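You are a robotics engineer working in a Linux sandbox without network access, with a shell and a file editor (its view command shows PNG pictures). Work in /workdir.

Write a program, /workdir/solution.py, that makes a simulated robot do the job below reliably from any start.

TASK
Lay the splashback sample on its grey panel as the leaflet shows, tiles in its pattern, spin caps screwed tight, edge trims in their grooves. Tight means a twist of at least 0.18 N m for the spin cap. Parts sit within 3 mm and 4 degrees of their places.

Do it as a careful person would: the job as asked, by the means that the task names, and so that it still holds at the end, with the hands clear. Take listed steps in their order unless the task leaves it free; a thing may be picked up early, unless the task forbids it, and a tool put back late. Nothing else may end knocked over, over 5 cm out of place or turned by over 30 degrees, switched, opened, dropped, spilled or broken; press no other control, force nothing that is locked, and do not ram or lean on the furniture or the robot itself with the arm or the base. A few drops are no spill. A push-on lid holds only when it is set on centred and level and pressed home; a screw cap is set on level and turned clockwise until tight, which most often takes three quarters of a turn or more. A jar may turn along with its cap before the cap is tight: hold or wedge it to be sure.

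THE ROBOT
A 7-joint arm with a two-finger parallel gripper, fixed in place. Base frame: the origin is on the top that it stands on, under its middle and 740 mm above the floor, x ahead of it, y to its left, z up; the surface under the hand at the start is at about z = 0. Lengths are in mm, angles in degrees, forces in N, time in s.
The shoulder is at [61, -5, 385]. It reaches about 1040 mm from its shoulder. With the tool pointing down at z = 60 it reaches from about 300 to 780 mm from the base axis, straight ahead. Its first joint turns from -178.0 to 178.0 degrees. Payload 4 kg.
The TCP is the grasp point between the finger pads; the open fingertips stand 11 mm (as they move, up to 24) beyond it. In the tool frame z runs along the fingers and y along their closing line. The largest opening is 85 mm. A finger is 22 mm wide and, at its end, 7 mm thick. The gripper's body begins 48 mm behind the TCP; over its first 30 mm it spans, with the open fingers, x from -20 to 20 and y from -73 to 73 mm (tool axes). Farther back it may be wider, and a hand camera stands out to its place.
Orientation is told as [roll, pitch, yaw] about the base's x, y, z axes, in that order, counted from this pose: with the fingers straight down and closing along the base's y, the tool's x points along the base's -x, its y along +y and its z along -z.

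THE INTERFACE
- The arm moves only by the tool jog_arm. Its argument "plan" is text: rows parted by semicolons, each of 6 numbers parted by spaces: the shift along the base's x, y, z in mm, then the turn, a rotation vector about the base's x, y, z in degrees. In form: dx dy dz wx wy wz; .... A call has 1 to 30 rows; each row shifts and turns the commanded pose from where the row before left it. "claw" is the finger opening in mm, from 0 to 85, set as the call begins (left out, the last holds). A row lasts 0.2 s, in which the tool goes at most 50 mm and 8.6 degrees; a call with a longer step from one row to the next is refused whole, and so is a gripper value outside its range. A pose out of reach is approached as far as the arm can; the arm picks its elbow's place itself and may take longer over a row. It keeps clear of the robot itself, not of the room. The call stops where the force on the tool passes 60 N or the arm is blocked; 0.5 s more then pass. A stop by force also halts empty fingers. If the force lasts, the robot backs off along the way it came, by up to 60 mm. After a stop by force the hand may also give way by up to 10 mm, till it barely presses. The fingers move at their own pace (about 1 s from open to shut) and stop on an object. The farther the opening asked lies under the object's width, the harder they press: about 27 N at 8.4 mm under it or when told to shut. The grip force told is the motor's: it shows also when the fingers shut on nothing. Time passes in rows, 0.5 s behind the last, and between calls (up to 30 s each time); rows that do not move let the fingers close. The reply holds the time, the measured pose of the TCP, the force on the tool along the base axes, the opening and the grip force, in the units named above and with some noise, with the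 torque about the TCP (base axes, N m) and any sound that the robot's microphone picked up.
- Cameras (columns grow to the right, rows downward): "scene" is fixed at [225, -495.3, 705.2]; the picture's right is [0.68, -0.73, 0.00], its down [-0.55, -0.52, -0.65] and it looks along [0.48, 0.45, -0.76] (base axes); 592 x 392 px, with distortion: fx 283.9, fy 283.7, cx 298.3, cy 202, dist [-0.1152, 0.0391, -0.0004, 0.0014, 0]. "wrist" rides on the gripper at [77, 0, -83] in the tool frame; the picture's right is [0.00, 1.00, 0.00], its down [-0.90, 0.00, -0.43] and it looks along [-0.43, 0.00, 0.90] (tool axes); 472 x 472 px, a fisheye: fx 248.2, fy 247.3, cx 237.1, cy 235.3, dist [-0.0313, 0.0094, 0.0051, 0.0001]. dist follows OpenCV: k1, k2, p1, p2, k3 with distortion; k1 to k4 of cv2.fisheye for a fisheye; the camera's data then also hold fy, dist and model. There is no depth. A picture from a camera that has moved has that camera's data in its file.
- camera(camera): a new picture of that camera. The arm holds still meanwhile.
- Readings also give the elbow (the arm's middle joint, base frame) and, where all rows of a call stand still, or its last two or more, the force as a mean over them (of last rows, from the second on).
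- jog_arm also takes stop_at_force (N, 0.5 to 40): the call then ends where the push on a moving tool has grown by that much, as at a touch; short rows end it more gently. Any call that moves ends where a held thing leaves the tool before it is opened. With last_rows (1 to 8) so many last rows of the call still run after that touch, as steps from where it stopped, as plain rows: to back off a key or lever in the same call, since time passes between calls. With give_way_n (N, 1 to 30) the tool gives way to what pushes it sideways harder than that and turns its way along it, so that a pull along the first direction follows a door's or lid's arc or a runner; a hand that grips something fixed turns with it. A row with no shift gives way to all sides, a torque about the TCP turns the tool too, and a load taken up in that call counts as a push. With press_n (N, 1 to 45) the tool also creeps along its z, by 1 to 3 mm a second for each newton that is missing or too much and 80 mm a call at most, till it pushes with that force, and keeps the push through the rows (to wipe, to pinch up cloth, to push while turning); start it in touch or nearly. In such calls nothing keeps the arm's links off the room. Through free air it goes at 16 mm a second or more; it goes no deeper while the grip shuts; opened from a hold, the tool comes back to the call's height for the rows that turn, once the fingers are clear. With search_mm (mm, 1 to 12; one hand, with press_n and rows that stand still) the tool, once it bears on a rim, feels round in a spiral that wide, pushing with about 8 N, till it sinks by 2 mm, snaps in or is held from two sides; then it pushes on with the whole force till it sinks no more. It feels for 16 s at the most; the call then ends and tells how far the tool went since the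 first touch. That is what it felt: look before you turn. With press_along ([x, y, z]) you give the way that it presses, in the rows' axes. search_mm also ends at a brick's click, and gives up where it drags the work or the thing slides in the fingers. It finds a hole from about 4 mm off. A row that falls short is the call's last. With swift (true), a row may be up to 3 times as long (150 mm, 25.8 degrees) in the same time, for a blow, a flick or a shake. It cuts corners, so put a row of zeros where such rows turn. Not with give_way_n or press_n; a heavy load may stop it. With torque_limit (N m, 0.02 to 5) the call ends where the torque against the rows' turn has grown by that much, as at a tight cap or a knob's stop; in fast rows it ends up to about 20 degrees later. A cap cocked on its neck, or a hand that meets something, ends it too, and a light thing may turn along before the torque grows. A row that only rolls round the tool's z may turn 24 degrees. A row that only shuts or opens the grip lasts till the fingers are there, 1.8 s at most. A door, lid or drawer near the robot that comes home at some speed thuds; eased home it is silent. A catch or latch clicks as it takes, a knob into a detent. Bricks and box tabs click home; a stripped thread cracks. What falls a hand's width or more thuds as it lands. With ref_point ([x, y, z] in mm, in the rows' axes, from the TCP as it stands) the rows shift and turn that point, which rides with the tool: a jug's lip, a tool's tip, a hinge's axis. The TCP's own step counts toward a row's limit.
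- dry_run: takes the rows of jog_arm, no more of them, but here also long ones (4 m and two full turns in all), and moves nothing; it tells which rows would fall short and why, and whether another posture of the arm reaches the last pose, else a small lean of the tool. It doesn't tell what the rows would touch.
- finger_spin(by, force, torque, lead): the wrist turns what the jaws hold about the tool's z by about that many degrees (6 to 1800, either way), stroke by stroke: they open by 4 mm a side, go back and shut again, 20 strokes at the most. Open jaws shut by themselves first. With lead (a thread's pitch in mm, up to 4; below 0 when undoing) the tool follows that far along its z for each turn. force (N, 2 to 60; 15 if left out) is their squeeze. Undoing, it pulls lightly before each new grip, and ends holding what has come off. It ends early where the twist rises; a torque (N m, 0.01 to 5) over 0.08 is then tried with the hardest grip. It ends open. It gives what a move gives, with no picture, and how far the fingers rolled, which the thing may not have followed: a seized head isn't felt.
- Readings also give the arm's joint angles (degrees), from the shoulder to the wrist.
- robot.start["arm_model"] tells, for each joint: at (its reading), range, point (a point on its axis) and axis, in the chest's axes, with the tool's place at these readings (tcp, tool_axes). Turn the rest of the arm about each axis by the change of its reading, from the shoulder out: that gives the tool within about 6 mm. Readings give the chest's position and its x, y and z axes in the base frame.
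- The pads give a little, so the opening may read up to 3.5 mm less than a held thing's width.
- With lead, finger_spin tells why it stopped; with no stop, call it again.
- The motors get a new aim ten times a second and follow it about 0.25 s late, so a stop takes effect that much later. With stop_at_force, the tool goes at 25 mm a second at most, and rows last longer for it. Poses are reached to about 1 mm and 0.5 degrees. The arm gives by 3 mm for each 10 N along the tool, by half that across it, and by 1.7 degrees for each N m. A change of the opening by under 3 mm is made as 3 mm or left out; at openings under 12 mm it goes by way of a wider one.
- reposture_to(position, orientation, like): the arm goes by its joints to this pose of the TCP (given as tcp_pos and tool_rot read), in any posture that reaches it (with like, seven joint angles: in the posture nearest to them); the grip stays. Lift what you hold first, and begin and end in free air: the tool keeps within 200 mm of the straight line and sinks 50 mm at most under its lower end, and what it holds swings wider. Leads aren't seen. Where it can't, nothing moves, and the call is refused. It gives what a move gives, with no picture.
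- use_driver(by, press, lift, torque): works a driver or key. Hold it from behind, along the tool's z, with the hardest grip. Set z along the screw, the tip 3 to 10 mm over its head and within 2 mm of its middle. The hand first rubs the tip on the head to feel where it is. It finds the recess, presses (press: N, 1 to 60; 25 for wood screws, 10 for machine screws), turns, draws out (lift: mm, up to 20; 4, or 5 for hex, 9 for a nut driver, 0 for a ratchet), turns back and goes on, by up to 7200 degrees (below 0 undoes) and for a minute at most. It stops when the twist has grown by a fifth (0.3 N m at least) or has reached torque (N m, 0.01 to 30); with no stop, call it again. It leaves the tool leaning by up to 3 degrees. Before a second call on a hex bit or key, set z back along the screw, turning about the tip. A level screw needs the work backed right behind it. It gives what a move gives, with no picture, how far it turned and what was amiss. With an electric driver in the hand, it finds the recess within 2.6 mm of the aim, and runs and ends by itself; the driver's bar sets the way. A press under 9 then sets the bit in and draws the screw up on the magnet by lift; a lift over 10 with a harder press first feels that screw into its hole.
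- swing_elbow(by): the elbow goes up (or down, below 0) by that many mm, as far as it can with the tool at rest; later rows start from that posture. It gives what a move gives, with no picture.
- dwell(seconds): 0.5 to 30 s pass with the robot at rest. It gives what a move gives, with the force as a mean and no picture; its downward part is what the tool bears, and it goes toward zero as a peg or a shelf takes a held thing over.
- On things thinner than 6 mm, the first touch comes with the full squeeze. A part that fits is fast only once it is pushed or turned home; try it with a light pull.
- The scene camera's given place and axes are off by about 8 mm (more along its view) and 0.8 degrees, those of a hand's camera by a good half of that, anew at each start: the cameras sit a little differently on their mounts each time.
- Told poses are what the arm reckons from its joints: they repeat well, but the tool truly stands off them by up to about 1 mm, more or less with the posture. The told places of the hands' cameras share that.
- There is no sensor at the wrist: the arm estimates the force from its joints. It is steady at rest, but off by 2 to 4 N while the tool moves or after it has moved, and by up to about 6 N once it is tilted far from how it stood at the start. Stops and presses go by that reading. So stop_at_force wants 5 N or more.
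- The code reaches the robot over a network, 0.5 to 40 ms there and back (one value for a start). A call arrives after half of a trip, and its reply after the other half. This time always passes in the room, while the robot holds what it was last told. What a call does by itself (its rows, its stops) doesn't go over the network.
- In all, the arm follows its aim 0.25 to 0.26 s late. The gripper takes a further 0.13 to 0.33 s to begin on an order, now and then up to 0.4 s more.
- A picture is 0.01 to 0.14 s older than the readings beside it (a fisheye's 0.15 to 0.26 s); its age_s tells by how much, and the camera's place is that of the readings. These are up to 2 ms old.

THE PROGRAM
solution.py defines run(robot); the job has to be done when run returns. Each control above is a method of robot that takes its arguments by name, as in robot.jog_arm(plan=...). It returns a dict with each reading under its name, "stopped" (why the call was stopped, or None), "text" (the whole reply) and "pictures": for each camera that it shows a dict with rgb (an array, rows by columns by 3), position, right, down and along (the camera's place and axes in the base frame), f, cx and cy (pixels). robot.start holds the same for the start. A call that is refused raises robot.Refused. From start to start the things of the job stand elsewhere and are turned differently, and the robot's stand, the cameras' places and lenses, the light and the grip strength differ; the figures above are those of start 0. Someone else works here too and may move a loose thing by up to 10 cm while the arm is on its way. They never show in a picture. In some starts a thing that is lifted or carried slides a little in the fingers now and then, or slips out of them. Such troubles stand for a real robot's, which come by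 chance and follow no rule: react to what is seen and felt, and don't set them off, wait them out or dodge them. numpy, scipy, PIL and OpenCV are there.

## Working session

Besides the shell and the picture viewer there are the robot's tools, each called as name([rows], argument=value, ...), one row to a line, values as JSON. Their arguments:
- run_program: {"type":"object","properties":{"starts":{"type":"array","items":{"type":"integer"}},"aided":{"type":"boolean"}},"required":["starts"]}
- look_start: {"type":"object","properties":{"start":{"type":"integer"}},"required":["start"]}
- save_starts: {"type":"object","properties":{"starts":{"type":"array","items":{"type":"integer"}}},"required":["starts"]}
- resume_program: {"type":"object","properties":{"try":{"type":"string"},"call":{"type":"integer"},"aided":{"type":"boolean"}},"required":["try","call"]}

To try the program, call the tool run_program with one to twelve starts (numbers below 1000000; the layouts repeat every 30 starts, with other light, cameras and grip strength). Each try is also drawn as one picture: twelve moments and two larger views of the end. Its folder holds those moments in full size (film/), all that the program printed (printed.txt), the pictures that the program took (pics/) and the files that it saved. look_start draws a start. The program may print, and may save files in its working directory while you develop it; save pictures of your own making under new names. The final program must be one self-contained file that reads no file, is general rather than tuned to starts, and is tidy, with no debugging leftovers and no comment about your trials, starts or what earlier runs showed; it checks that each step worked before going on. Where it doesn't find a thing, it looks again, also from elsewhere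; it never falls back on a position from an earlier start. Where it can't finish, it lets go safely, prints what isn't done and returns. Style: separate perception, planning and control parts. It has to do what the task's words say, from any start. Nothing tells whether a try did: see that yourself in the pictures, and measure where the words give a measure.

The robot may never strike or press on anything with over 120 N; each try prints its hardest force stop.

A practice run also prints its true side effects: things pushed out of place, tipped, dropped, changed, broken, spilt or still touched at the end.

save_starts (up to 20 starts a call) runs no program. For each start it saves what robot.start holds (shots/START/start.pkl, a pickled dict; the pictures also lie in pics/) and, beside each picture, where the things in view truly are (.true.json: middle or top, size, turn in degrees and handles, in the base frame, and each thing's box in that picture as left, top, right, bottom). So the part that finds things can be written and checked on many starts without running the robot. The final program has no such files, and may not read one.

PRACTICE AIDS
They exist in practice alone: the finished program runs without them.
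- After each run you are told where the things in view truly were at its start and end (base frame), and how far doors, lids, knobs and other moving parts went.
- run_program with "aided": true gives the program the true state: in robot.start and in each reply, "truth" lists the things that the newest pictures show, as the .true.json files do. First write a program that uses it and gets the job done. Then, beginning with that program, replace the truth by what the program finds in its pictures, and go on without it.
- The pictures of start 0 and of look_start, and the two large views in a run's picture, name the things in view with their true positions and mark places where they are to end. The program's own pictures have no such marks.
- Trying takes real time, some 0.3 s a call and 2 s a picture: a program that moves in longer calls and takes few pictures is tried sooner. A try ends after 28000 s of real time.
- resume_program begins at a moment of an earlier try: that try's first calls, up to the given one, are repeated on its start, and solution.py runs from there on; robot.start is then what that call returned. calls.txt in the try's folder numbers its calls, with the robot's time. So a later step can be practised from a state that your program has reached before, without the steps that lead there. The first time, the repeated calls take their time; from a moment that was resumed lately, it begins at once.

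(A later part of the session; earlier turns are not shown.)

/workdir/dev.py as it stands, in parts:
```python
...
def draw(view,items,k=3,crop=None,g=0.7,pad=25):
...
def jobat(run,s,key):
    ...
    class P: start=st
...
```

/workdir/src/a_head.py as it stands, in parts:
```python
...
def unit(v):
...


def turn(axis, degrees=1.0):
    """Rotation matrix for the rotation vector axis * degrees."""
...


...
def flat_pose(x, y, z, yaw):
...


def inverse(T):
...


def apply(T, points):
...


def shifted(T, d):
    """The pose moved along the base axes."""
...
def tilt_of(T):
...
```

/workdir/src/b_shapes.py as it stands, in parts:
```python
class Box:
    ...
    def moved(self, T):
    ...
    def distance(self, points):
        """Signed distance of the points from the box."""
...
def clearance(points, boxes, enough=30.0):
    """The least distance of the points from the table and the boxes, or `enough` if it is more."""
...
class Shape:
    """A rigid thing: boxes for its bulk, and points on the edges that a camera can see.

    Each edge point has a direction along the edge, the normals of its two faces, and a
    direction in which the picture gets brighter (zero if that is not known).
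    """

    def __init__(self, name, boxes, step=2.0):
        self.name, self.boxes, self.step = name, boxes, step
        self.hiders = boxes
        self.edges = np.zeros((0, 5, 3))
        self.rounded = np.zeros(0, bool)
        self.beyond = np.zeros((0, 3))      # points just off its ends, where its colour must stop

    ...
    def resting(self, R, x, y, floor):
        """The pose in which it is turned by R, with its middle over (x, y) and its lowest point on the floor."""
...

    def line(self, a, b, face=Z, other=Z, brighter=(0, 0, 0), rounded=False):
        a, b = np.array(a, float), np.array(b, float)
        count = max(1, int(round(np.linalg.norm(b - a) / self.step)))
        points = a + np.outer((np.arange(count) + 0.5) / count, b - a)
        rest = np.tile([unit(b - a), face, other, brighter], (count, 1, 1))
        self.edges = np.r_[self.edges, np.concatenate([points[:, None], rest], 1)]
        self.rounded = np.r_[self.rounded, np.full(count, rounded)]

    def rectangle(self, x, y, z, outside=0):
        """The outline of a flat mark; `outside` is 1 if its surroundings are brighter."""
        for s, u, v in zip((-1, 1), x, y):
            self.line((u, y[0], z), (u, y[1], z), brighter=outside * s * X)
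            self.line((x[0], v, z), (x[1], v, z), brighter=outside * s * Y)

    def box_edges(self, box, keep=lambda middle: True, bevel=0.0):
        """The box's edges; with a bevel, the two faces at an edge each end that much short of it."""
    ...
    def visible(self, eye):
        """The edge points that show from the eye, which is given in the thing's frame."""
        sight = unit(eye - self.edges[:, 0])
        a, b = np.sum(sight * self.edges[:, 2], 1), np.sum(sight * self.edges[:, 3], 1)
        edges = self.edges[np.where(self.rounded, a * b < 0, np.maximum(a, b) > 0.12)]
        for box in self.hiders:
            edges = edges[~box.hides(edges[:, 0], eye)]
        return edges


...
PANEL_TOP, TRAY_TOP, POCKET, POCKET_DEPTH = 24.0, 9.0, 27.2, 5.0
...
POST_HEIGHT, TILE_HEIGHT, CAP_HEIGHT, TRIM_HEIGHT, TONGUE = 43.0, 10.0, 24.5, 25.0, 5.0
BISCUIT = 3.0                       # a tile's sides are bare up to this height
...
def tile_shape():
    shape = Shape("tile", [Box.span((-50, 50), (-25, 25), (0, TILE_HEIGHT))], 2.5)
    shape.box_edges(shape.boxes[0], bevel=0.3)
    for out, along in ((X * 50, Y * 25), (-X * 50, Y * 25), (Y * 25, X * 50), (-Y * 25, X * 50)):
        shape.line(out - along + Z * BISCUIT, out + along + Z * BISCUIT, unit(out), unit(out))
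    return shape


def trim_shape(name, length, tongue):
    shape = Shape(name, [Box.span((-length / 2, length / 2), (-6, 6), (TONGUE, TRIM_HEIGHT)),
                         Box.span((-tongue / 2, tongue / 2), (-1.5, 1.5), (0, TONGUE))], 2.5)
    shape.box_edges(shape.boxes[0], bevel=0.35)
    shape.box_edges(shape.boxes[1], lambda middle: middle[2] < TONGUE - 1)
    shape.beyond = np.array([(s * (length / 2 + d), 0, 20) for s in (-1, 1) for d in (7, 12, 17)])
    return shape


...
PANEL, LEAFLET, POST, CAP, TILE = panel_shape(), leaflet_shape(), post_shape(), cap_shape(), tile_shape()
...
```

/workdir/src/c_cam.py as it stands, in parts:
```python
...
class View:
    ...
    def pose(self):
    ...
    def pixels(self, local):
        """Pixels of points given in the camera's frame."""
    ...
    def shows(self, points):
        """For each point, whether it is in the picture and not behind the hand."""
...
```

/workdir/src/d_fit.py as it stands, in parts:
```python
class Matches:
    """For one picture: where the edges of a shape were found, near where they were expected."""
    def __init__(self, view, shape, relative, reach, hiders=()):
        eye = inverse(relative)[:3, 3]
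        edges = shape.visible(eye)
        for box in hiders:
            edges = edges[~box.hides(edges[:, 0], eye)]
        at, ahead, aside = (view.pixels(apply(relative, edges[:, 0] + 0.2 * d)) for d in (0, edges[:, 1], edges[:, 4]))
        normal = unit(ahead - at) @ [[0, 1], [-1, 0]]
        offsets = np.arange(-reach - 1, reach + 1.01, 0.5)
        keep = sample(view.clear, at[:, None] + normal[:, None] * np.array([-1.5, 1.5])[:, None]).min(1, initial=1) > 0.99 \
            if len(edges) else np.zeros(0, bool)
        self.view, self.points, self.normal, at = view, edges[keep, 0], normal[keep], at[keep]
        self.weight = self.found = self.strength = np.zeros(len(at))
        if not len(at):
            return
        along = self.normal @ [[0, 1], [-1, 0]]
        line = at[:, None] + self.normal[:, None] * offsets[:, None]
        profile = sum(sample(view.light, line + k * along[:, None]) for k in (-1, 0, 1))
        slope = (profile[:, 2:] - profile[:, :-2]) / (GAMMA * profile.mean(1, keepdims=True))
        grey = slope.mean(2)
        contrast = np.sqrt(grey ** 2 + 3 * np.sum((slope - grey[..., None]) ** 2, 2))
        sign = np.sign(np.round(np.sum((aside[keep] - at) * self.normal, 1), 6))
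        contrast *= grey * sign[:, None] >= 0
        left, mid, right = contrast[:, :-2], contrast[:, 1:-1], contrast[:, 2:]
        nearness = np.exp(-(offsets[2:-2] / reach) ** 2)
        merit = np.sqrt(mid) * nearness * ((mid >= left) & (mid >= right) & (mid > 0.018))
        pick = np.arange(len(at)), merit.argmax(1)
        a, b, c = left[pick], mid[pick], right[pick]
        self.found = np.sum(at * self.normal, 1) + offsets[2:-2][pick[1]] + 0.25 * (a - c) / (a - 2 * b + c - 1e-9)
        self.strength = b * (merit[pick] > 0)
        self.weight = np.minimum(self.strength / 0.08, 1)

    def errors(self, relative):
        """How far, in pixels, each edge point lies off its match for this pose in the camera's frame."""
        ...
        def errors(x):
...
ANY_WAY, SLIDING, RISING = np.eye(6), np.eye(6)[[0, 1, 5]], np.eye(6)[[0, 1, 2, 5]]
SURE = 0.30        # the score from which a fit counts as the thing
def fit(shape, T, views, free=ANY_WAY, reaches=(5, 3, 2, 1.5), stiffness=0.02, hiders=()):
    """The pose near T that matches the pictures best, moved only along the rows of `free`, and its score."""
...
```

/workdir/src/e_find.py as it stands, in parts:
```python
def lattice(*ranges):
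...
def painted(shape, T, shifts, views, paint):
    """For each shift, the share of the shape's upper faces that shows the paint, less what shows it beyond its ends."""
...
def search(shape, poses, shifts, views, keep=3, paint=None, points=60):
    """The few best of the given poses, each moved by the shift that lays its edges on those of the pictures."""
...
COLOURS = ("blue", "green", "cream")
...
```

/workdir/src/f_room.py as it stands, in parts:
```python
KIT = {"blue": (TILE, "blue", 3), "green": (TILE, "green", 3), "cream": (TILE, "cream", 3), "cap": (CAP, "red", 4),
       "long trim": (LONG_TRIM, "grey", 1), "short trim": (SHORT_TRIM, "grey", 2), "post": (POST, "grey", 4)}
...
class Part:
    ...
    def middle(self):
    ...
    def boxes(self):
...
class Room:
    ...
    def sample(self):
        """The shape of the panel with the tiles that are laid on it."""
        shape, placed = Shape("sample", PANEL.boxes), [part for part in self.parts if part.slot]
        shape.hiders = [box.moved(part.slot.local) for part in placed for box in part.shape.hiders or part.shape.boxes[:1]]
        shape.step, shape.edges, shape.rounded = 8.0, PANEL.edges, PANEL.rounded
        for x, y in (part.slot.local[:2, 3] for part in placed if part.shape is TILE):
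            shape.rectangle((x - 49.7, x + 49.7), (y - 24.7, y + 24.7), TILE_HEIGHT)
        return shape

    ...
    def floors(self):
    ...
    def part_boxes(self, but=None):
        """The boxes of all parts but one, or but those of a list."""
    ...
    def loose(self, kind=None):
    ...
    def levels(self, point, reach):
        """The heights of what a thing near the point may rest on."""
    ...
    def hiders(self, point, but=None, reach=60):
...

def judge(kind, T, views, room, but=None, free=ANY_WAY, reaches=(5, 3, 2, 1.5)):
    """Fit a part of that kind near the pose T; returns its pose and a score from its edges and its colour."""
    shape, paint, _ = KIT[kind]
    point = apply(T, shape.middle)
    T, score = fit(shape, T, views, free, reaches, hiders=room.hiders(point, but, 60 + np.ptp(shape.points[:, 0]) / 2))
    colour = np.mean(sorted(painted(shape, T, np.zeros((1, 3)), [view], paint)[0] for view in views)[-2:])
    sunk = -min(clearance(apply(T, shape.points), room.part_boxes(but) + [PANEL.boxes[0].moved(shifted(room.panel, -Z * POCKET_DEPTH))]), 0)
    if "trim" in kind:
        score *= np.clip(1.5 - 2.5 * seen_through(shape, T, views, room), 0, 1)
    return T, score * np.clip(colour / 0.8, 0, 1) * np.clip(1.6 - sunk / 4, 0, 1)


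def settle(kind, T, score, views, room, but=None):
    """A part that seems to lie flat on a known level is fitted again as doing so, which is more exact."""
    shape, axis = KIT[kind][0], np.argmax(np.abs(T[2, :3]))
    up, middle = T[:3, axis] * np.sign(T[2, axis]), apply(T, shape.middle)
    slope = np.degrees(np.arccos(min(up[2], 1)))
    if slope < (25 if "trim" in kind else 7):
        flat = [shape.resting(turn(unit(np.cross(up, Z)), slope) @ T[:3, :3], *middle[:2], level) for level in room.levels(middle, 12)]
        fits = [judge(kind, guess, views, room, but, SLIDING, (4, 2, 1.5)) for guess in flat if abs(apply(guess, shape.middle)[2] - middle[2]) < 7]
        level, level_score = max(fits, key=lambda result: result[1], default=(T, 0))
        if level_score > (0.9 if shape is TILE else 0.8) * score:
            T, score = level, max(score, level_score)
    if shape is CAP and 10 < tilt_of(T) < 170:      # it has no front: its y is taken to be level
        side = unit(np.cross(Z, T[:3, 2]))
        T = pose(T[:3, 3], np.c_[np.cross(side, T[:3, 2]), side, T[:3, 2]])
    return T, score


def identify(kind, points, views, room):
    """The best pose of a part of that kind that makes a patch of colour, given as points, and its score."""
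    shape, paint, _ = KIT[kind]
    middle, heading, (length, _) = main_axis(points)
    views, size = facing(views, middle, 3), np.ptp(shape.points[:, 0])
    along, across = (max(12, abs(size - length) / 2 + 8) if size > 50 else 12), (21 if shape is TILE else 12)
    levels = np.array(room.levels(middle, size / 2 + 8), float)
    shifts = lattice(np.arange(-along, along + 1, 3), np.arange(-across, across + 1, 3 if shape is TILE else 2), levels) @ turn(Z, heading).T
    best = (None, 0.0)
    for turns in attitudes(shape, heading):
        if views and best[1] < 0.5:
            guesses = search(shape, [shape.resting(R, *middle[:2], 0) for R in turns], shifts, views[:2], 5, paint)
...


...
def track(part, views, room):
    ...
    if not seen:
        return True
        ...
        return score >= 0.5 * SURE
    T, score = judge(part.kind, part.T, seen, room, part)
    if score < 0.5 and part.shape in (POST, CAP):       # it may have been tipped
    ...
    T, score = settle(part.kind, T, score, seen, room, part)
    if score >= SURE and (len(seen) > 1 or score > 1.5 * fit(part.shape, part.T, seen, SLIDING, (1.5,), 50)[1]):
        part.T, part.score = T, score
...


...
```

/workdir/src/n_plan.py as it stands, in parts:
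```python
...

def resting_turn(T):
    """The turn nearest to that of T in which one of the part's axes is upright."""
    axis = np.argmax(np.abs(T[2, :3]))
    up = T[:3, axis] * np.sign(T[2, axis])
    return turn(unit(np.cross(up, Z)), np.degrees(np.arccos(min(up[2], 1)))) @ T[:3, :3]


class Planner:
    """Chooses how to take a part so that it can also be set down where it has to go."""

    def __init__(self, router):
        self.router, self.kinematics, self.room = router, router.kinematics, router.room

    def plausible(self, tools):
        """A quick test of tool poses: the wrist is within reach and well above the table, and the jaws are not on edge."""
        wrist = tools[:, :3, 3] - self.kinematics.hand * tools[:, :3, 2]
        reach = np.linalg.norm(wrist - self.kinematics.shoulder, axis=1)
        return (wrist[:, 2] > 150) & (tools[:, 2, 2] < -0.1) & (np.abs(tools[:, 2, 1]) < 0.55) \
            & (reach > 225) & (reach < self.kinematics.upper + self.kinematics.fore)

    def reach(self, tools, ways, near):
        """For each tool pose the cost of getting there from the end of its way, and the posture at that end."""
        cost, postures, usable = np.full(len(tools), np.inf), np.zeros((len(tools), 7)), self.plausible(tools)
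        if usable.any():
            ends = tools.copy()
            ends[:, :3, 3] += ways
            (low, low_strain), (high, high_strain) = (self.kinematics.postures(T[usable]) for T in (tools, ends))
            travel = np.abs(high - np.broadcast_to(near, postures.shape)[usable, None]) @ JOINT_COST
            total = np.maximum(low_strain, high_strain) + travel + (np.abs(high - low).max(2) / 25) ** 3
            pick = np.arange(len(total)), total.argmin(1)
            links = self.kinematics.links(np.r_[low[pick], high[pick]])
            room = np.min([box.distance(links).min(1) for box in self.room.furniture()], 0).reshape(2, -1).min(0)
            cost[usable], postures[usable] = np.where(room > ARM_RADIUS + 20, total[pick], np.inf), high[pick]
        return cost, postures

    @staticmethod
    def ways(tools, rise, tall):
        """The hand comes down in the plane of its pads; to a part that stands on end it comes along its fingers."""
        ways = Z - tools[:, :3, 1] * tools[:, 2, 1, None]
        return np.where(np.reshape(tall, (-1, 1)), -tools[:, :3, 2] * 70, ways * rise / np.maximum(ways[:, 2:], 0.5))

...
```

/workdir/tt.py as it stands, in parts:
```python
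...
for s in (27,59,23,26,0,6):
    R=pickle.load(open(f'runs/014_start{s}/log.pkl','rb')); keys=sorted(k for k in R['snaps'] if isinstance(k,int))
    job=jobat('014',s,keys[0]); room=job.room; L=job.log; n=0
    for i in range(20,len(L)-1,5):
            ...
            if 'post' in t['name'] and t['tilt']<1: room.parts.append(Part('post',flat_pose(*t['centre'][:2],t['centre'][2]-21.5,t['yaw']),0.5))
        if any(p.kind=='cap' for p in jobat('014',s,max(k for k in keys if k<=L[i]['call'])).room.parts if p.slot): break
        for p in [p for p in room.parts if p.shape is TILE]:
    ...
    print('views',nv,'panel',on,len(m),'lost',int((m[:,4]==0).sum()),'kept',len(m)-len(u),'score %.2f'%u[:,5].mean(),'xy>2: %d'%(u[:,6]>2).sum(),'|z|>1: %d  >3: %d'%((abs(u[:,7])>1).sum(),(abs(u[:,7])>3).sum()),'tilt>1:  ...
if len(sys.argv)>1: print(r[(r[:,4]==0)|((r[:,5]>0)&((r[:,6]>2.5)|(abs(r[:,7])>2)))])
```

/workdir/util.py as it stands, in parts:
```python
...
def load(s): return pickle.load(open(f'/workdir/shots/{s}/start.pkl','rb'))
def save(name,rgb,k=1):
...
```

```bash
cd /workdir && free -g | head -2; python3 - <<'EOF'
s=open('/workdir/tt.py').read()
s=s.replace("any(p.kind=='cap' for p in jobat('014',s,max(k for k in keys if k<=L[i]['call'])).room.parts if p.slot)","'cap' in L[i]['tag']")
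s=s.replace("R=pickle.load(open(f'runs/014_start{s}/log.pkl','rb')); keys=sorted(k for k in R['snaps'] if isinstance(k,int))\n    job=jobat('014',s,keys[0]);","job=room=L=None; import gc; gc.collect(); job=jobat('014',s,'far left post');")
open('/workdir/tt.py','w').write(s)
EOF
time python3 tt.py
```

```text
               total        used        free      shared  buff/cache   available
Mem:               3           0           3           0           0           3
views 1 panel 0 91 lost 0 kept 18 score 0.71 xy>2: 8 |z|>1: 29  >3: 8 tilt>1: 20 >4: 0 mean xy 1.16
views 1 panel 1 357 lost 0 kept 62 score 0.68 xy>2: 85 |z|>1: 151  >3: 73 tilt>1: 138 >4: 71 mean xy 1.93
views 2 panel 0 47 lost 0 kept 3 score 0.67 xy>2: 1 |z|>1: 8  >3: 1 tilt>1: 9 >4: 2 mean xy 0.81
views 2 panel 1 299 lost 0 kept 3 score 0.63 xy>2: 64 |z|>1: 86  >3: 40 tilt>1: 116 >4: 46 mean xy 1.49
real	0m41.154s
user	0m37.481s
sys	0m2.666s
```

```bash
cd /workdir && cat > ed.py <<'EOF'
def sub(f,a,b):
    f='/workdir/src/'+f; s=open(f).read(); assert s.count(a)==1,(f,a,s.count(a)); open(f,'w').write(s.replace(a,b))
def cut(f,a,b,new):
    f='/workdir/src/'+f; s=open(f).read(); i=s.index(a); j=s.index(b,i+1) if b else len(s); open(f,'w').write(s[:i]+new+s[j:])
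EOF
python3 - <<'EOF'
from ed import *
sub('b_shapes.py','''    Each edge point has a direction along the edge, the normals of its two faces, and a
    direction in which the picture gets brighter (zero if that is not known).
''','''    Each edge point has a direction along the edge, the normals of its two faces, a direction in
    which the picture gets brighter, and one that leads into its first face if that is wide and of
    one colour. The last two are zero where they are not known.
''')
sub('b_shapes.py','np.zeros((0, 5, 3))','np.zeros((0, 6, 3))')
sub('b_shapes.py','brighter=(0, 0, 0), rounded=False','brighter=(0, 0, 0), inward=(0, 0, 0), rounded=False')
sub('b_shapes.py','face, other, brighter], (count','face, other, brighter, inward], (count')
sub('b_shapes.py','''        edges = self.edges[np.where(self.rounded, a * b < 0, np.maximum(a, b) > 0.12)]
''','''        edges = self.edges.copy()
        edges[a < 0.25, 5] = 0
        edges = edges[np.where(self.rounded, a * b < 0, np.maximum(a, b) > 0.12)]
''')
cut('b_shapes.py','''    shape.box_edges(shape.boxes[0], bevel=0.3)''','''def trim_shape''','''    shape.box_edges(shape.boxes[0], lambda middle: 1 < middle[2] < TILE_HEIGHT - 1, bevel=0.3)
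    for out, along in ((X * 49.85, Y * 24.7), (-X * 49.85, Y * 24.7), (Y * 24.85, X * 49.7), (-Y * 24.85, X * 49.7)):
        for z, face, inward in ((TILE_HEIGHT - 0.15, Z, -out), (BISCUIT, out, 0 * out), (0.15, -Z, -out)):
            shape.line(out - along + Z * z, out + along + Z * z, unit(face), unit(out), inward=unit(inward))
    return shape


''')
sub('b_shapes.py','''    def rectangle(self, x, y, z, outside=0):
        """The outline of a flat mark; `outside` is 1 if its surroundings are brighter."""
        for s, u, v in zip((-1, 1), x, y):
            self.line((u, y[0], z), (u, y[1], z), brighter=outside * s * X)
            self.line((x[0], v, z), (x[1], v, z), brighter=outside * s * Y)
''','''    def rectangle(self, x, y, z, dark=False, plain=False):
        """The outline of a flat mark, which may be darker than its surroundings, or wide and of one colour."""
        for s, u, v in zip((-1, 1), x, y):
            self.line((u, y[0], z), (u, y[1], z), brighter=dark * s * X, inward=plain * -s * X)
            self.line((x[0], v, z), (x[1], v, z), brighter=dark * s * Y, inward=plain * -s * Y)
''')
s=open('src/b_shapes.py').read().replace(', 0, 1)\n',', 0, dark=True)\n'); open('src/b_shapes.py','w').write(s)
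sub('f_room.py','(y - 24.7, y + 24.7), TILE_HEIGHT)','(y - 24.7, y + 24.7), TILE_HEIGHT, plain=True)')
sub('d_fit.py','''        at, ahead, aside = (view.pixels(apply(relative, edges[:, 0] + 0.2 * d)) for d in (0, edges[:, 1], edges[:, 4]))
''','''        at, ahead, *sides = (view.pixels(apply(relative, edges[:, 0] + 0.2 * d)) for d in (0, edges[:, 1], edges[:, 4], edges[:, 5]))
''')
sub('d_fit.py','''        sign = np.sign(np.round(np.sum((aside[keep] - at) * self.normal, 1), 6))
        contrast *= grey * sign[:, None] >= 0
''','''        brighter, inward = (np.sign(np.round(np.sum((side[keep] - at) * self.normal, 1), 6))[:, None] for side in sides)
        contrast *= grey * brighter >= 0
''')
sub('d_fit.py','''        merit = np.sqrt(mid) * nearness * ((mid >= left) & (mid >= right) & (mid > 0.018))
''','''        face = sample(view.tone, at + self.normal * inward * (reach + 4))
        inside = sample(view.tone, line[:, 2:-2] + (self.normal * inward)[:, None] * 2.2)
        alike = np.exp(-np.sum((inside - face[:, None]) ** 2, 2) * np.abs(inward) / 0.3 ** 2)
        merit = np.sqrt(mid) * nearness * alike * ((mid >= left) & (mid >= right) & (mid > 0.018) & (alike > 0.2))
''')
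EOF
grep -n "dark=True" src/b_shapes.py; python3 tt.py
```

```text
181:        shape.rectangle(x + POCKET * ends, y + POCKET * ends, 0, dark=True)
183:        shape.rectangle(x + GROOVE_WIDTH * ends, y + 136.8 * ends, 0, dark=True)
184:    shape.rectangle(281.3 * ends, LONG_GROOVE[1] + GROOVE_WIDTH * ends, 0, dark=True)
195:    shape.rectangle((45, 161), (13, 82.5), 0, dark=True)
views 1 panel 0 91 lost 1 kept 17 score 0.69 xy>2: 24 |z|>1: 52  >3: 13 tilt>1: 26 >4: 4 mean xy 1.71
views 1 panel 1 357 lost 1 kept 63 score 0.70 xy>2: 51 |z|>1: 181  >3: 43 tilt>1: 122 >4: 10 mean xy 1.29
views 2 panel 0 47 lost 1 kept 2 score 0.64 xy>2: 10 |z|>1: 17  >3: 5 tilt>1: 14 >4: 4 mean xy 1.36
views 2 panel 1 299 lost 0 kept 2 score 0.64 xy>2: 26 |z|>1: 100  >3: 18 tilt>1: 106 >4: 4 mean xy 0.98
```

```bash
cd /workdir && python3 tt.py v | awk '$4=="0." || $5=="0."' | head -30; cat > t1.py <<'EOF'
from dev import *
job=jobat('014',23,365); ims=[]
for i in (83,84):
    t=[t for t in job.log[i]['truth'] if 'blue' in t['name'] and abs(t['centre'][0]-582)<3][0]
    T=flat_pose(*t['centre'][:2],9,t['yaw']); T,sc=fit(TILE,T,[job.view(i)],SLIDING); T2,s2=fit(TILE,T,[job.view(i)],RISING); print(sc,s2,T2[:3,3])
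    ims.append(draw(job.view(i),[(TILE,T)],5,160 if i==83 else 160))
save('v/a.png',np.hstack(ims))
EOF
python3 t1.py
```

```text
0.5033233633254344 0.8336781442572487 [582.02 107.03   6.56]
0.606706538893954 0.7476455797254437 [582.77 106.29   7.16]
```

View /workdir/v/a.png

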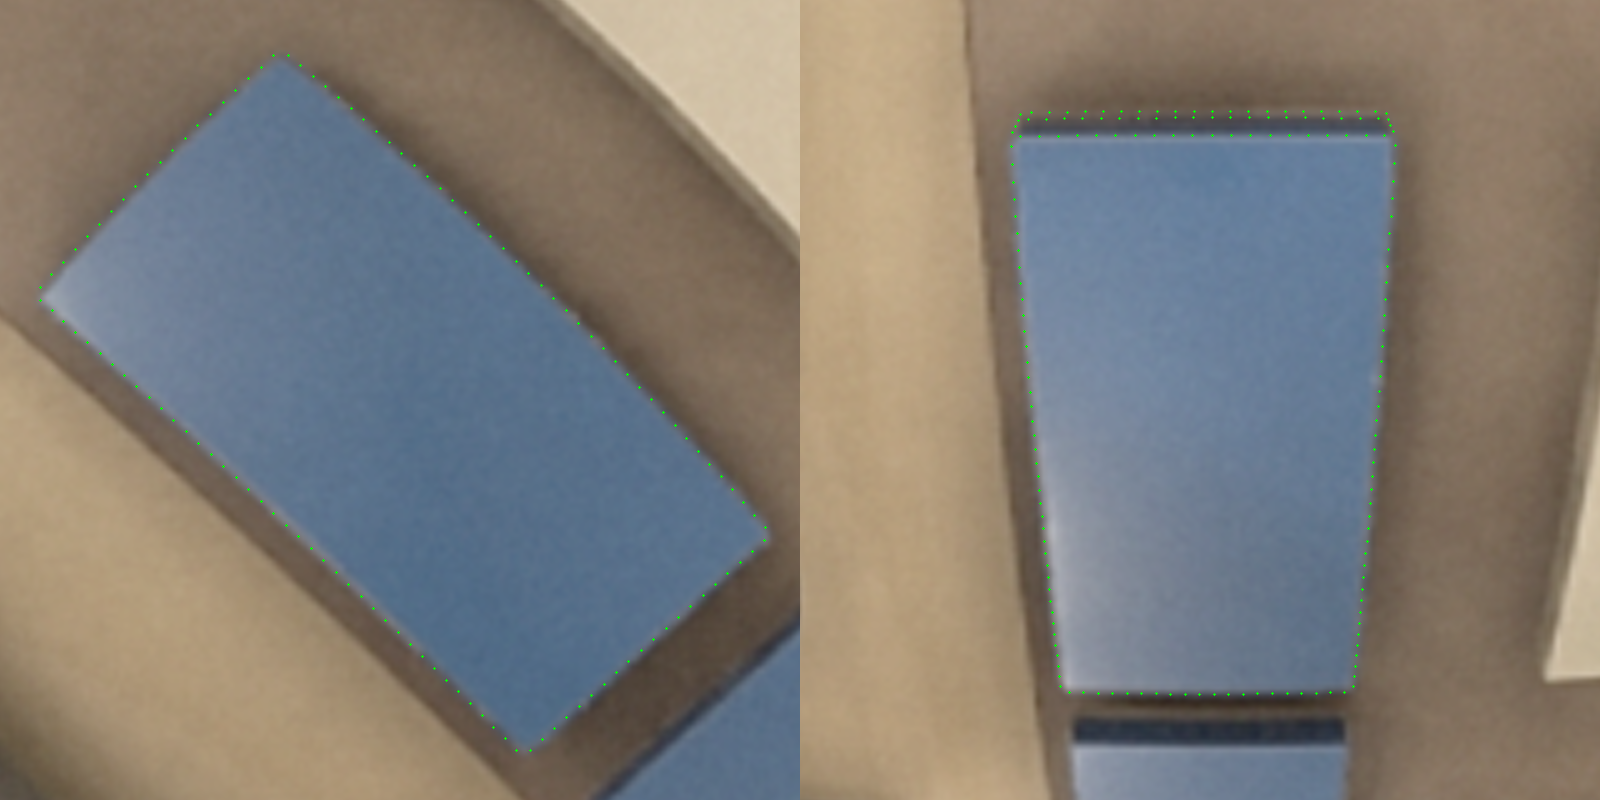

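```bash
cd /workdir && cat > t2.py <<'EOF'
from dev import *
import gc
res=collections.defaultdict(list)
for s in (27,59,23,26,0,6):
    job=L=None; gc.collect(); job=jobat('014',s,'far left post'); L=job.log
    for i in range(20,len(L)-1,3):
        if L[i]['state']['finger_gap']<80 or not L[i]['truth'] or 'cap' in L[i]['tag'] or 'trim' in L[i]['tag']: continue
        v=job.view(i)
        for t in L[i]['truth']:
            if 'tile' not in t['name'] or t['tilt']>0.5: continue
            T=flat_pose(*t['centre'][:2],t['centre'][2]-5,t['yaw'])
            if np.linalg.norm(v.pose[:3,3]-T[:3,3])>220 or not v.shows(apply(T,TILE.points)).all(): continue
            T,sc=fit(TILE,T,[v],SLIDING,(3,2,1.5))
            rel=inverse(v.pose)@T; m=Matches(v,TILE,rel,2); e=m.errors(rel); P=m.points; eye=inverse(rel)[:3,3]
            out={}
            for ax,h in ((0,49),(1,24)):
                for sg in (-1,1):
                    k=(P[:,2]>9.5)&(P[:,ax]*sg>h+0.8)&(m.weight>0.3)
                    if k.sum()<8: continue
                    o=np.eye(3)[ax]*sg; g=np.sum((v.pixels(apply(rel,P[k]+o))-v.pixels(apply(rel,P[k])))*m.normal[k],1)
                    out[ax,sg]=(np.median(-e[k]/g),eye[ax]*sg>h+10)
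                if (ax,1) in out and (ax,-1) in out: res[s,t['name'].split()[0],T[2,3]>20,ax].append((out[ax,1][0]+out[ax,-1][0])/2)
for s in (27,59,23,26,0,6):
    print(s,' | '.join(c+' '+' '.join('%5.2f'%np.median(res[s,c,on,ax]) if len(res[s,c,on,ax])>1 else '  -  ' for on in (False,True) for ax in (0,1)) for c in COLOURS))
EOF
python3 t2.py
```

```text
27 blue -0.33 -0.39 -0.40 -0.37 | green   -     -   -0.37 -0.18 | cream -0.23 -0.26 -0.36 -0.40
59 blue -0.39 -0.30 -0.22 -0.32 | green   -     -   -0.33 -0.18 | cream -0.32 -0.26 -0.34 -0.29
23 blue -0.37 -0.50 -0.41 -0.32 | green -0.10 -0.25 -0.26 -0.26 | cream -0.28 -0.29 -0.28 -0.30
26 blue -0.48 -0.48 -0.43 -0.27 | green -0.03 -0.10 -0.31 -0.18 | cream -0.26 -0.24 -0.31 -0.27
0 blue -0.32 -0.30 -0.29 -0.28 | green -0.03 -0.18 -0.17 -0.22 | cream -0.18 -0.23 -0.27 -0.34
6 blue   -     -   -0.37 -0.19 | green -0.32 -0.33 -0.36 -0.27 | cream -0.46 -0.35 -0.38 -0.32
```

```bash
cd /workdir && python3 - <<'EOF'
from ed import *
sub('b_shapes.py','((X * 49.85, Y * 24.7), (-X * 49.85, Y * 24.7), (Y * 24.85, X * 49.7), (-Y * 24.85, X * 49.7))','((X * 49.6, Y * 24.6), (-X * 49.6, Y * 24.6), (Y * 24.6, X * 49.6), (-Y * 24.6, X * 49.6))')
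sub('b_shapes.py','''            shape.line(out - along + Z * z, out + along + Z * z, unit(face), unit(out), inward=unit(inward))
''','''            middle = out + Z * z + unit(out) * 0.3 * (z < TILE_HEIGHT - 1)
            shape.line(middle - along, middle + along, unit(face), unit(out), inward=unit(inward))
''')
sub('f_room.py','(x - 49.7, x + 49.7), (y - 24.7, y + 24.7)','(x - 49.55, x + 49.55), (y - 24.55, y + 24.55)')
cut('f_room.py','''    if slope < (25 if "trim" in kind else 7):''','''    if shape is CAP and 10''','''    if slope < (25 if "trim" in kind else 9):
        fits = []
        for level in room.levels(middle, 12):
            guess = shape.resting(turn(unit(np.cross(up, Z)), slope) @ T[:3, :3], *middle[:2], level)
            if abs(apply(guess, shape.middle)[2] - middle[2]) < 8:
                flat, flat_score = judge(kind, guess, views, room, but, RISING, (4, 2, 1.5), np.array([0.02, 0.02, 6, 0.02]))
                rise = flat[2, 3] - guess[2, 3]
                fits.append((shifted(flat, -Z * rise), flat_score * np.clip(1.4 - abs(rise) / 4, 0, 1)))
        flat, flat_score = max(fits, key=lambda result: result[1], default=(T, 0))
        if flat_score > (0.85 if shape is TILE and slope > 3 else 0.75) * score:
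            T, score = flat, max(score, flat_score)
''')
sub('f_room.py','free=ANY_WAY, reaches=(5, 3, 2, 1.5)):','free=ANY_WAY, reaches=(5, 3, 2, 1.5), stiffness=0.02):')
sub('f_room.py','fit(shape, T, views, free, reaches, hiders=room.hiders(','fit(shape, T, views, free, reaches, stiffness, room.hiders(')
EOF
sed -i "s/^if len(sys.argv)>1: print(/if len(sys.argv)>1: np.set_printoptions(threshold=9999); print(/" tt.py; python3 tt.py v
```

```text
views 1 panel 0 91 lost 1 kept 18 score 0.70 xy>2: 14 |z|>1: 8  >3: 6 tilt>1: 8 >4: 3 mean xy 1.50
views 1 panel 1 357 lost 1 kept 59 score 0.71 xy>2: 46 |z|>1: 27  >3: 9 tilt>1: 33 >4: 6 mean xy 1.03
views 2 panel 0 47 lost 1 kept 2 score 0.67 xy>2: 4 |z|>1: 2  >3: 1 tilt>1: 3 >4: 3 mean xy 0.96
views 2 panel 1 299 lost 0 kept 1 score 0.67 xy>2: 14 |z|>1: 9  >3: 7 tilt>1: 10 >4: 2 mean xy 0.79
[[ 27.    50.     1.     0.     1.     0.48   4.83  -3.76   2.38]
 [ 27.    50.     1.     0.     1.     0.72   6.49 -10.09   0.75]
 [ 27.    50.     1.     0.     1.     0.54   4.72   0.     0.  ]
 [ 27.    60.     2.     0.     1.     0.39   2.5   -3.01   6.24]
 [ 27.    95.     1.     1.     1.     0.34   1.81   2.23   3.6 ]
 [ 27.    95.     2.     1.     1.     0.44   1.97  -3.44   0.87]
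 [ 27.    95.     2.     1.     1.     0.35   7.35   0.     0.  ]
 [ 27.   125.     2.     1.     1.     0.59   3.47   0.     0.  ]
 [ 27.   125.     1.     0.     1.     0.73   5.52  -5.13   2.32]
 [ 27.   145.     2.     1.     1.     0.42   3.76   0.     0.  ]
 [ 27.   150.     1.     1.     1.     0.69   2.74   0.     0.  ]
 [ 27.   150.     1.     1.     1.     0.53   3.19   0.     0.  ]
 [ 27.   150.     1.     1.     1.     0.7    3.41   0.     0.  ]
 [ 27.   155.     1.     1.     1.     0.72   2.59   0.     0.  ]
 [ 27.   165.     2.     1.     1.     0.35   5.95   8.81   6.34]
 [ 27.   165.     2.     1.     1.     0.68   3.31  -3.51   1.91]
 [ 27.   180.     1.     1.     1.     0.47   1.27  -2.97   0.77]
 [ 27.   180.     1.     1.     1.     0.52   1.92   8.19   9.8 ]
 [ 59.   110.     2.     0.     1.     0.48   2.57  -2.19   6.69]
 [ 23.    55.     1.     1.     1.     0.6    4.88   0.     0.  ]
 [ 23.    65.     2.     0.     0.     0.     3.6    0.72   3.01]
 [ 23.    90.     2.     0.     1.     0.48   3.54   0.     0.  ]
 [ 23.   110.     1.     1.     1.     0.42   4.38  12.18  13.57]
 [ 26.    75.     1.     0.     1.     0.65   3.47   0.     0.  ]
 [ 26.    80.     1.     0.     1.     0.68   1.36  -2.26   1.39]
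 [ 26.   120.     1.     0.     1.     0.57   6.35  -4.56   3.12]
 [ 26.   120.     2.     1.     1.     0.44   4.67   0.     0.  ]
 [ 26.   135.     1.     1.     1.     0.45  11.89  10.35   5.11]
 [ 26.   135.     1.     1.     1.     0.5    4.31  -4.31   3.11]
 [ 26.   145.     1.     0.     1.     0.51   4.08   0.     0.  ]
 [ 26.   145.     2.     0.     1.     0.48   3.43  -0.56   8.29]
 [ 26.   180.     1.     1.     1.     0.47   5.96  11.86   9.54]
 [ 26.   190.     1.     1.     1.     0.66   2.6    0.     0.  ]
 [ 26.   200.     1.     1.     1.     0.63   3.05  -4.89   3.57]
 [ 26.   210.     1.     1.     1.     0.65   0.85  -3.34   1.73]
 [ 26.   220.     1.     1.     1.     0.63   3.13  -3.19   1.67]
 [ 26.   245.     1.     1.     1.     0.6    2.57   0.     0.  ]
 [  0.    65.     1.     0.     1.     0.62   2.53   0.     0.  ]
 [  0.    95.     1.     1.     0.     0.     2.91   0.99   2.59]
 [  0.   100.     2.     1.     1.     0.49   5.15  -5.25   2.36]
 [  0.   110.     1.     0.     1.     0.61   2.94   0.     0.  ]
 [  0.   135.     1.     1.     1.     0.62   3.58   0.     0.  ]
 [  0.   145.     1.     1.     1.     0.71   0.47   2.07   3.99]
 [  0.   150.     1.     1.     1.     0.61   3.72   0.     0.  ]
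 [  0.   155.     1.     1.     1.     0.49   2.69   0.     0.  ]
 [  0.   175.     1.     1.     1.     0.53   2.61  -1.34   7.55]
 [  0.   190.     2.     1.     1.     0.58   1.49  -2.78   2.33]
 [  0.   195.     1.     1.     1.     0.68   2.37  -2.35   1.94]
 [  0.   195.     2.     1.     1.     0.78   4.5   -4.4    1.69]
 [  0.   195.     1.     1.     1.     0.62   2.17   2.27   3.46]
 [  0.   200.     1.     1.     1.     0.57   2.97   0.     0.  ]
 [  0.   200.     2.     1.     1.     0.67   2.85   0.     0.  ]
 [  0.   200.     1.     1.     1.     0.69   2.56   0.     0.  ]
 [  0.   200.     2.     1.     1.     0.5    6.51  11.16  10.07]
 [  0.   215.     1.     1.     1.     0.73   2.59   0.     0.  ]
 [  0.   215.     1.     1.     1.     0.71   2.97  -2.15   2.83]
 [  0.   230.     1.     1.     1.     0.75   4.26  -3.98   1.6 ]
 [  0.   230.     2.     1.     1.     0.79   4.26  -4.02   1.53]
 [  0.   230.     1.     1.     1.     0.71   3.09   0.     0.  ]
 [  6.    60.     1.     0.     1.     0.59   4.29  -5.18   6.42]
 [  6.   100.     1.     0.     1.     0.5    2.52  -1.46   7.69]
 [  6.   110.     1.     0.     1.     0.39   9.42 -10.14   2.44]
 [  6.   120.     1.     0.     0.     0.     2.07  -1.2    0.43]]
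```

```bash
cd /workdir && cat > t1.py <<'EOF'
from dev import *
ims=[]
for s,i in ((27,51),(6,111),(26,121),(0,231),(0,196),(26,201)):
    job=None; job=jobat('014',s,'far left post'); v=job.view(i); it=[]
    for t in job.log[i]['truth']:
        if 'tile' in t['name']: it.append((TILE,flat_pose(*t['centre'][:2],t['centre'][2]-5,t['yaw'])))
    ims.append(cv2.resize(draw(v,it,2),(630,630),interpolation=cv2.INTER_AREA))
save('v/a.png',np.vstack([np.hstack(ims[:3]),np.hstack(ims[3:])]))
EOF
python3 t1.py
```

```text
(no output)
```

View /workdir/v/a.png

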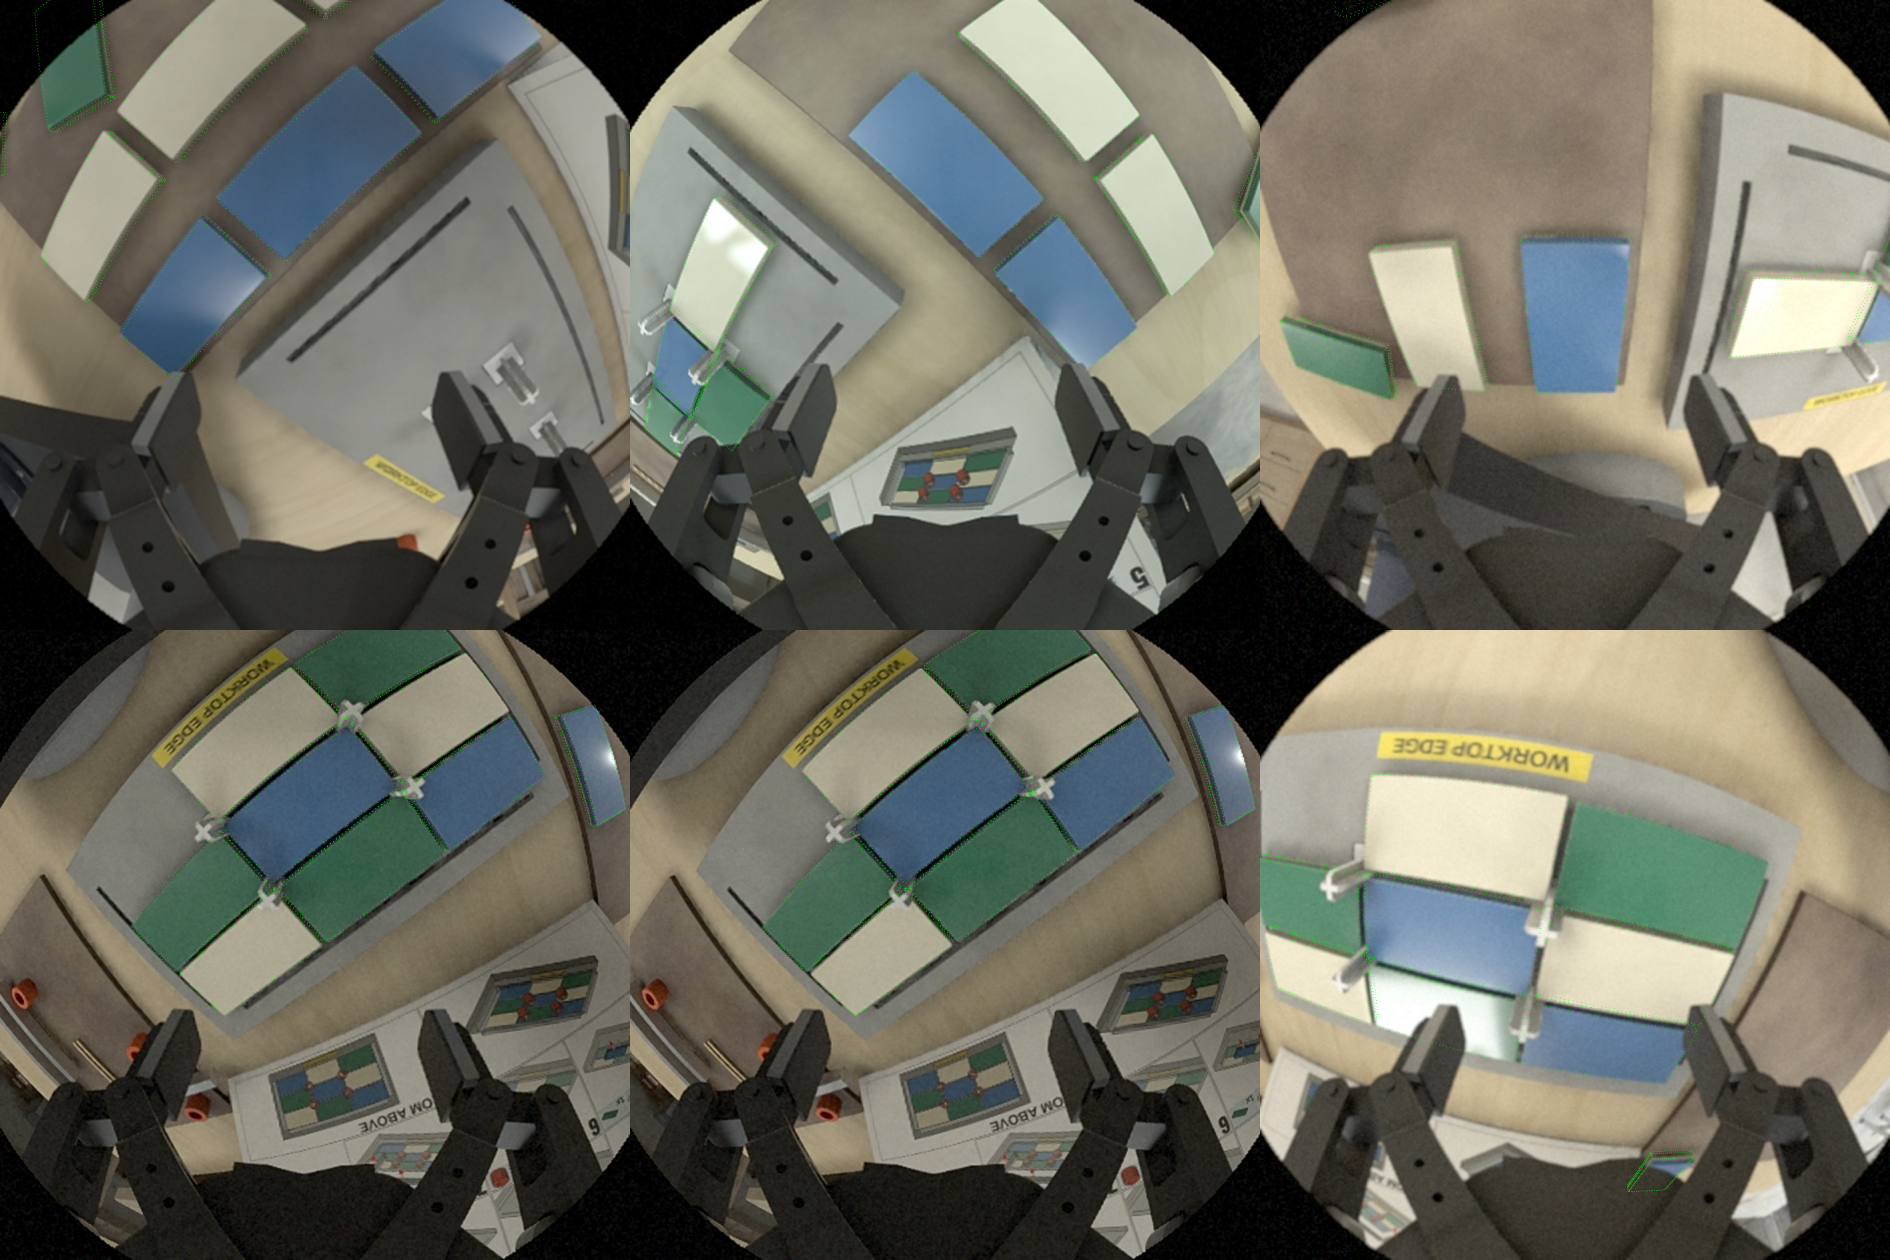

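```bash
cd /workdir && python3 - <<'EOF'
from ed import *
cut('f_room.py','def settle(','def identify','''def resting_turn(T):
    """The turn nearest to that of T in which one of the thing's axes is upright."""
    axis = np.argmax(np.abs(T[2, :3]))
    up = T[:3, axis] * np.sign(T[2, axis])
    return turn(unit(np.cross(up, Z)), np.degrees(np.arccos(min(up[2], 1)))) @ T[:3, :3]


def slope_of(T):
    return np.degrees(np.arccos(min(np.abs(T[2, :3]).max(), 1)))


def supported(shape, T, room, but):
    """Whether a thing at the pose T touches other things on all sides of its middle, without sinking into them."""
    points, middle = apply(T, shape.points), apply(T, shape.middle)
    gaps = np.min([points[:, 2]] + [box.distance(points) for box in room.floors() + room.hiders(middle, but, 160)], 0)
    around = (points[gaps < 2.5] - middle) @ np.array([turn(Z, a) @ X for a in range(0, 360, 30)]).T
    return gaps.min() > -2.5 and around.max(0, initial=-99).min() > -3


def settle(kind, T, score, views, room, but=None, others=()):
    """Parts mostly lie flat on a known level. That is tried near the pose T and near the others, and taken unless T is clearly better."""
    shape, paint, _ = KIT[kind]
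    fits = []
    for start in (start for start in (T, *others) if slope_of(start) < (25 if "trim" in kind else 9)):
        middle = apply(start, shape.middle)
        for guess in (shape.resting(resting_turn(start), *middle[:2], level) for level in room.levels(middle, 12)):
            if abs(apply(guess, shape.middle)[2] - middle[2]) < 8:
                flat, flat_score = judge(kind, guess, views, room, but, RISING, (4, 2, 1.5), np.array([0.02, 0.02, 6, 0.02]))
                rise = flat[2, 3] - guess[2, 3]
                fits.append((shifted(flat, -Z * rise), flat_score * np.clip(1.4 - abs(rise) / 4, 0, 1)))
    flat, flat_score = max(fits, key=lambda result: result[1], default=(T, 0))
    if flat_score > (0.85 if slope_of(T) > 3 and supported(shape, T, room, but) else 0.7) * score:
        T, score = flat, max(score, flat_score)
    if shape is CAP and 10 < tilt_of(T) < 170:      # it has no front: its y is taken to be level
        side = unit(np.cross(Z, T[:3, 2]))
        T = pose(T[:3, 3], np.c_[np.cross(side, T[:3, 2]), side, T[:3, 2]])
    return T, score


''')
cut('n_plan.py','def resting_turn','class Planner','')
cut('f_room.py','''    T, score = judge(part.kind, part.T, seen, room, part)''','''    if score >= SURE and (len(seen)''','''    near = [part.T] + search(part.shape, [part.T], lattice(np.arange(-7.5, 8, 1.5), np.arange(-7.5, 8, 1.5), [0]), seen, 1, part.paint)
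    T, score = max((judge(part.kind, guess, seen, room, part) for guess in near), key=lambda result: result[1])
    if score < 0.5 and part.shape in (POST, CAP):       # it may have been tipped
        tipped = [part.T @ pose(R=turn(Z, heading) @ turn(X, tip) @ turn(Z, -heading)) for heading in range(0, 360, 45) for tip in (9, 18)]
        guesses = search(part.shape, tipped, lattice(range(-6, 7, 2), range(-6, 7, 2), (0, 2, 4, 6)), seen, 3)
        T, score = max([(T, score)] + [judge(part.kind, guess, seen, room, part) for guess in guesses], key=lambda result: result[1])
    T, score = settle(part.kind, T, score, seen, room, part, near)
''')
sub('f_room.py','''    return T, score * np.clip(colour / 0.8, 0, 1) *''','''    glare = 0.3 * (shape is TILE and but is not None)      # a known tile may look white in places
    return T, score * np.clip(colour / 0.8 + glare, 0, 1) *''')
sub('f_room.py','''    sunk = -min(clearance(apply(T, shape.points), room.part_boxes(but) + [PANEL.boxes[0].moved(shifted(room.panel, -Z * POCKET_DEPTH))]), 0)
''','''    panel = PANEL.boxes[0].moved(shifted(room.panel, -Z * POCKET_DEPTH * (paint == "grey")))
    sunk = -min(clearance(apply(T, shape.points), room.part_boxes(but) + [panel]), 0)
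''')
EOF
sed -i 's/if len(sys.argv)>1: np.set.*/if len(sys.argv)>1: np.set_printoptions(threshold=9999); print(r[(r[:,4]==0)|((r[:,5]>0)\&((r[:,6]>2.5)|(abs(r[:,7])>2)))])/' tt.py; time python3 tt.py v
```

```text
views 1 panel 0 91 lost 0 kept 12 score 0.71 xy>2: 4 |z|>1: 2  >3: 1 tilt>1: 1 >4: 0 mean xy 0.90
views 1 panel 1 357 lost 0 kept 43 score 0.71 xy>2: 26 |z|>1: 5  >3: 0 tilt>1: 7 >4: 0 mean xy 0.84
views 2 panel 0 47 lost 0 kept 0 score 0.69 xy>2: 0 |z|>1: 0  >3: 0 tilt>1: 0 >4: 0 mean xy 0.69
views 2 panel 1 299 lost 0 kept 0 score 0.70 xy>2: 2 |z|>1: 0  >3: 0 tilt>1: 0 >4: 0 mean xy 0.64
[[ 27.   150.     1.     1.     1.     0.63   2.74   0.     0.  ]
 [ 27.   150.     1.     1.     1.     0.55   3.19   0.     0.  ]
 [ 23.    90.     1.     0.     1.     0.56   4.15  -9.     0.  ]
 [ 26.    80.     1.     0.     1.     0.68   1.36  -2.26   1.39]
 [ 26.   135.     1.     1.     1.     0.52   4.8    0.     0.  ]
 [ 26.   190.     1.     1.     1.     0.64   2.57   0.     0.  ]
 [ 26.   245.     1.     1.     1.     0.61   2.56   0.     0.  ]
 [  0.   145.     1.     1.     1.     0.71   0.47   2.07   3.99]
 [  0.   150.     1.     1.     1.     0.6    3.72   0.     0.  ]
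 [  0.   155.     1.     1.     1.     0.59   2.8    0.     0.  ]
 [  0.   200.     1.     1.     1.     0.69   2.56   0.     0.  ]
 [  0.   205.     1.     1.     1.     0.56   5.16   0.     0.  ]
 [  6.   110.     1.     1.     1.     0.41   3.44   0.     0.  ]]
real	1m0.328s
user	0m58.801s
sys	0m1.421s
```

```bash
cd /workdir && cat > t3.py <<'EOF'
from dev import *
import gc
data=[]
for s in (6,27):
    job=None; gc.collect(); job=jobat('014',s,'far left cap'); L=job.log
    for p in job.room.loose('cap'):
        if tilt_of(p.T)>5: continue
        ids=[i for i,l in enumerate(L) if 'cap' in l['tag'] and l['state']['finger_gap']>80 and np.linalg.norm(np.array(l['pic']['position'])-p.middle)<200]
        V=[job.view(i) for i in ids]; V=[v for v in V if v.shows(apply(p.T,CAP.points)).all() and painted(CAP,p.T,np.zeros((1,3)),[v],'red')[0]>0.8][:3]
        if len(V)>1: data.append((V,CAP.resting(np.eye(3),*p.middle[:2],9)))
print(len(data),[len(d[0]) for d in data])
def mk(H,rt,dz,rs,rb,rbot):
    shape=Shape('cap',CAP.boxes,3.0); shape.hiders=[]; count=32
    for angle in np.arange(count)*360/count:
        out,before,after=(turn(Z,angle+k*180/count)@X for k in (0,-1,1)); side=np.cross(Z,out); ch=unit(out*dz+Z*(rs-rt))
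        shape.line(out*rt-side+Z*H,out*rt+side+Z*H,Z,ch)
        shape.line(out*rs-side+Z*(H-dz),out*rs+side+Z*(H-dz),ch,out,rounded=True)
        shape.line(out*rbot-side,out*rbot+side,-Z,out)
        shape.line(out*rb-side+Z*H,out*rb+side+Z*H,Z,Z,out)
        shape.line(out*rs,out*rs+Z*(H-dz),before,after,rounded=True)
    return shape
def sc(shape): return np.mean([fit(shape,T,V,SLIDING,(3,2,1.5))[1] for V,T in data])
print('old',sc(CAP))
x=np.array([24.5,13,1.5,13.8,7.8,13.8]); best=sc(mk(*x)); print(best)
for step in (0.6,0.3,0.3,0.15):
    for k in range(6):
        for d in (step,-step):
            while True:
                y=x.copy(); y[k]+=d; v=sc(mk(*y))
                if v>best+0.001: best,x=v,y
                else: break
    print(x,best)
sh=mk(*x); ims=[]
for V,T in data[:4]:
    T,_=fit(sh,T,V,SLIDING,(3,2,1.5)); ims+=[draw(v,[(sh,T)],7,64) for v in V[:2]]
save('v/a.png',np.vstack([np.hstack(ims[::2]),np.hstack(ims[1::2])]))
EOF
time python3 t3.py
```

```text
0 []
old nan
nan
[24.5 13.   1.5 13.8  7.8 13.8] nan
[24.5 13.   1.5 13.8  7.8 13.8] nan
[24.5 13.   1.5 13.8  7.8 13.8] nan
[24.5 13.   1.5 13.8  7.8 13.8] nan
numpy/_core/fromnumeric.py:3860: RuntimeWarning: Mean of empty slice.
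  return _methods._mean(a, axis=axis, dtype=dtype,
numpy/_core/_methods.py:144: RuntimeWarning: invalid value encountered in scalar divide
  ret = ret.dtype.type(ret / rcount)
Traceback (most recent call last):
  File "/workdir/t3.py", line 36, in <module>
    save('v/a.png',np.vstack([np.hstack(ims[::2]),np.hstack(ims[1::2])]))
                              ~~~~~~~~~^^^^^^^^^^
ValueError: need at least one array to concatenate

real	0m1.715s
user	0m1.562s
sys	0m0.348s
```

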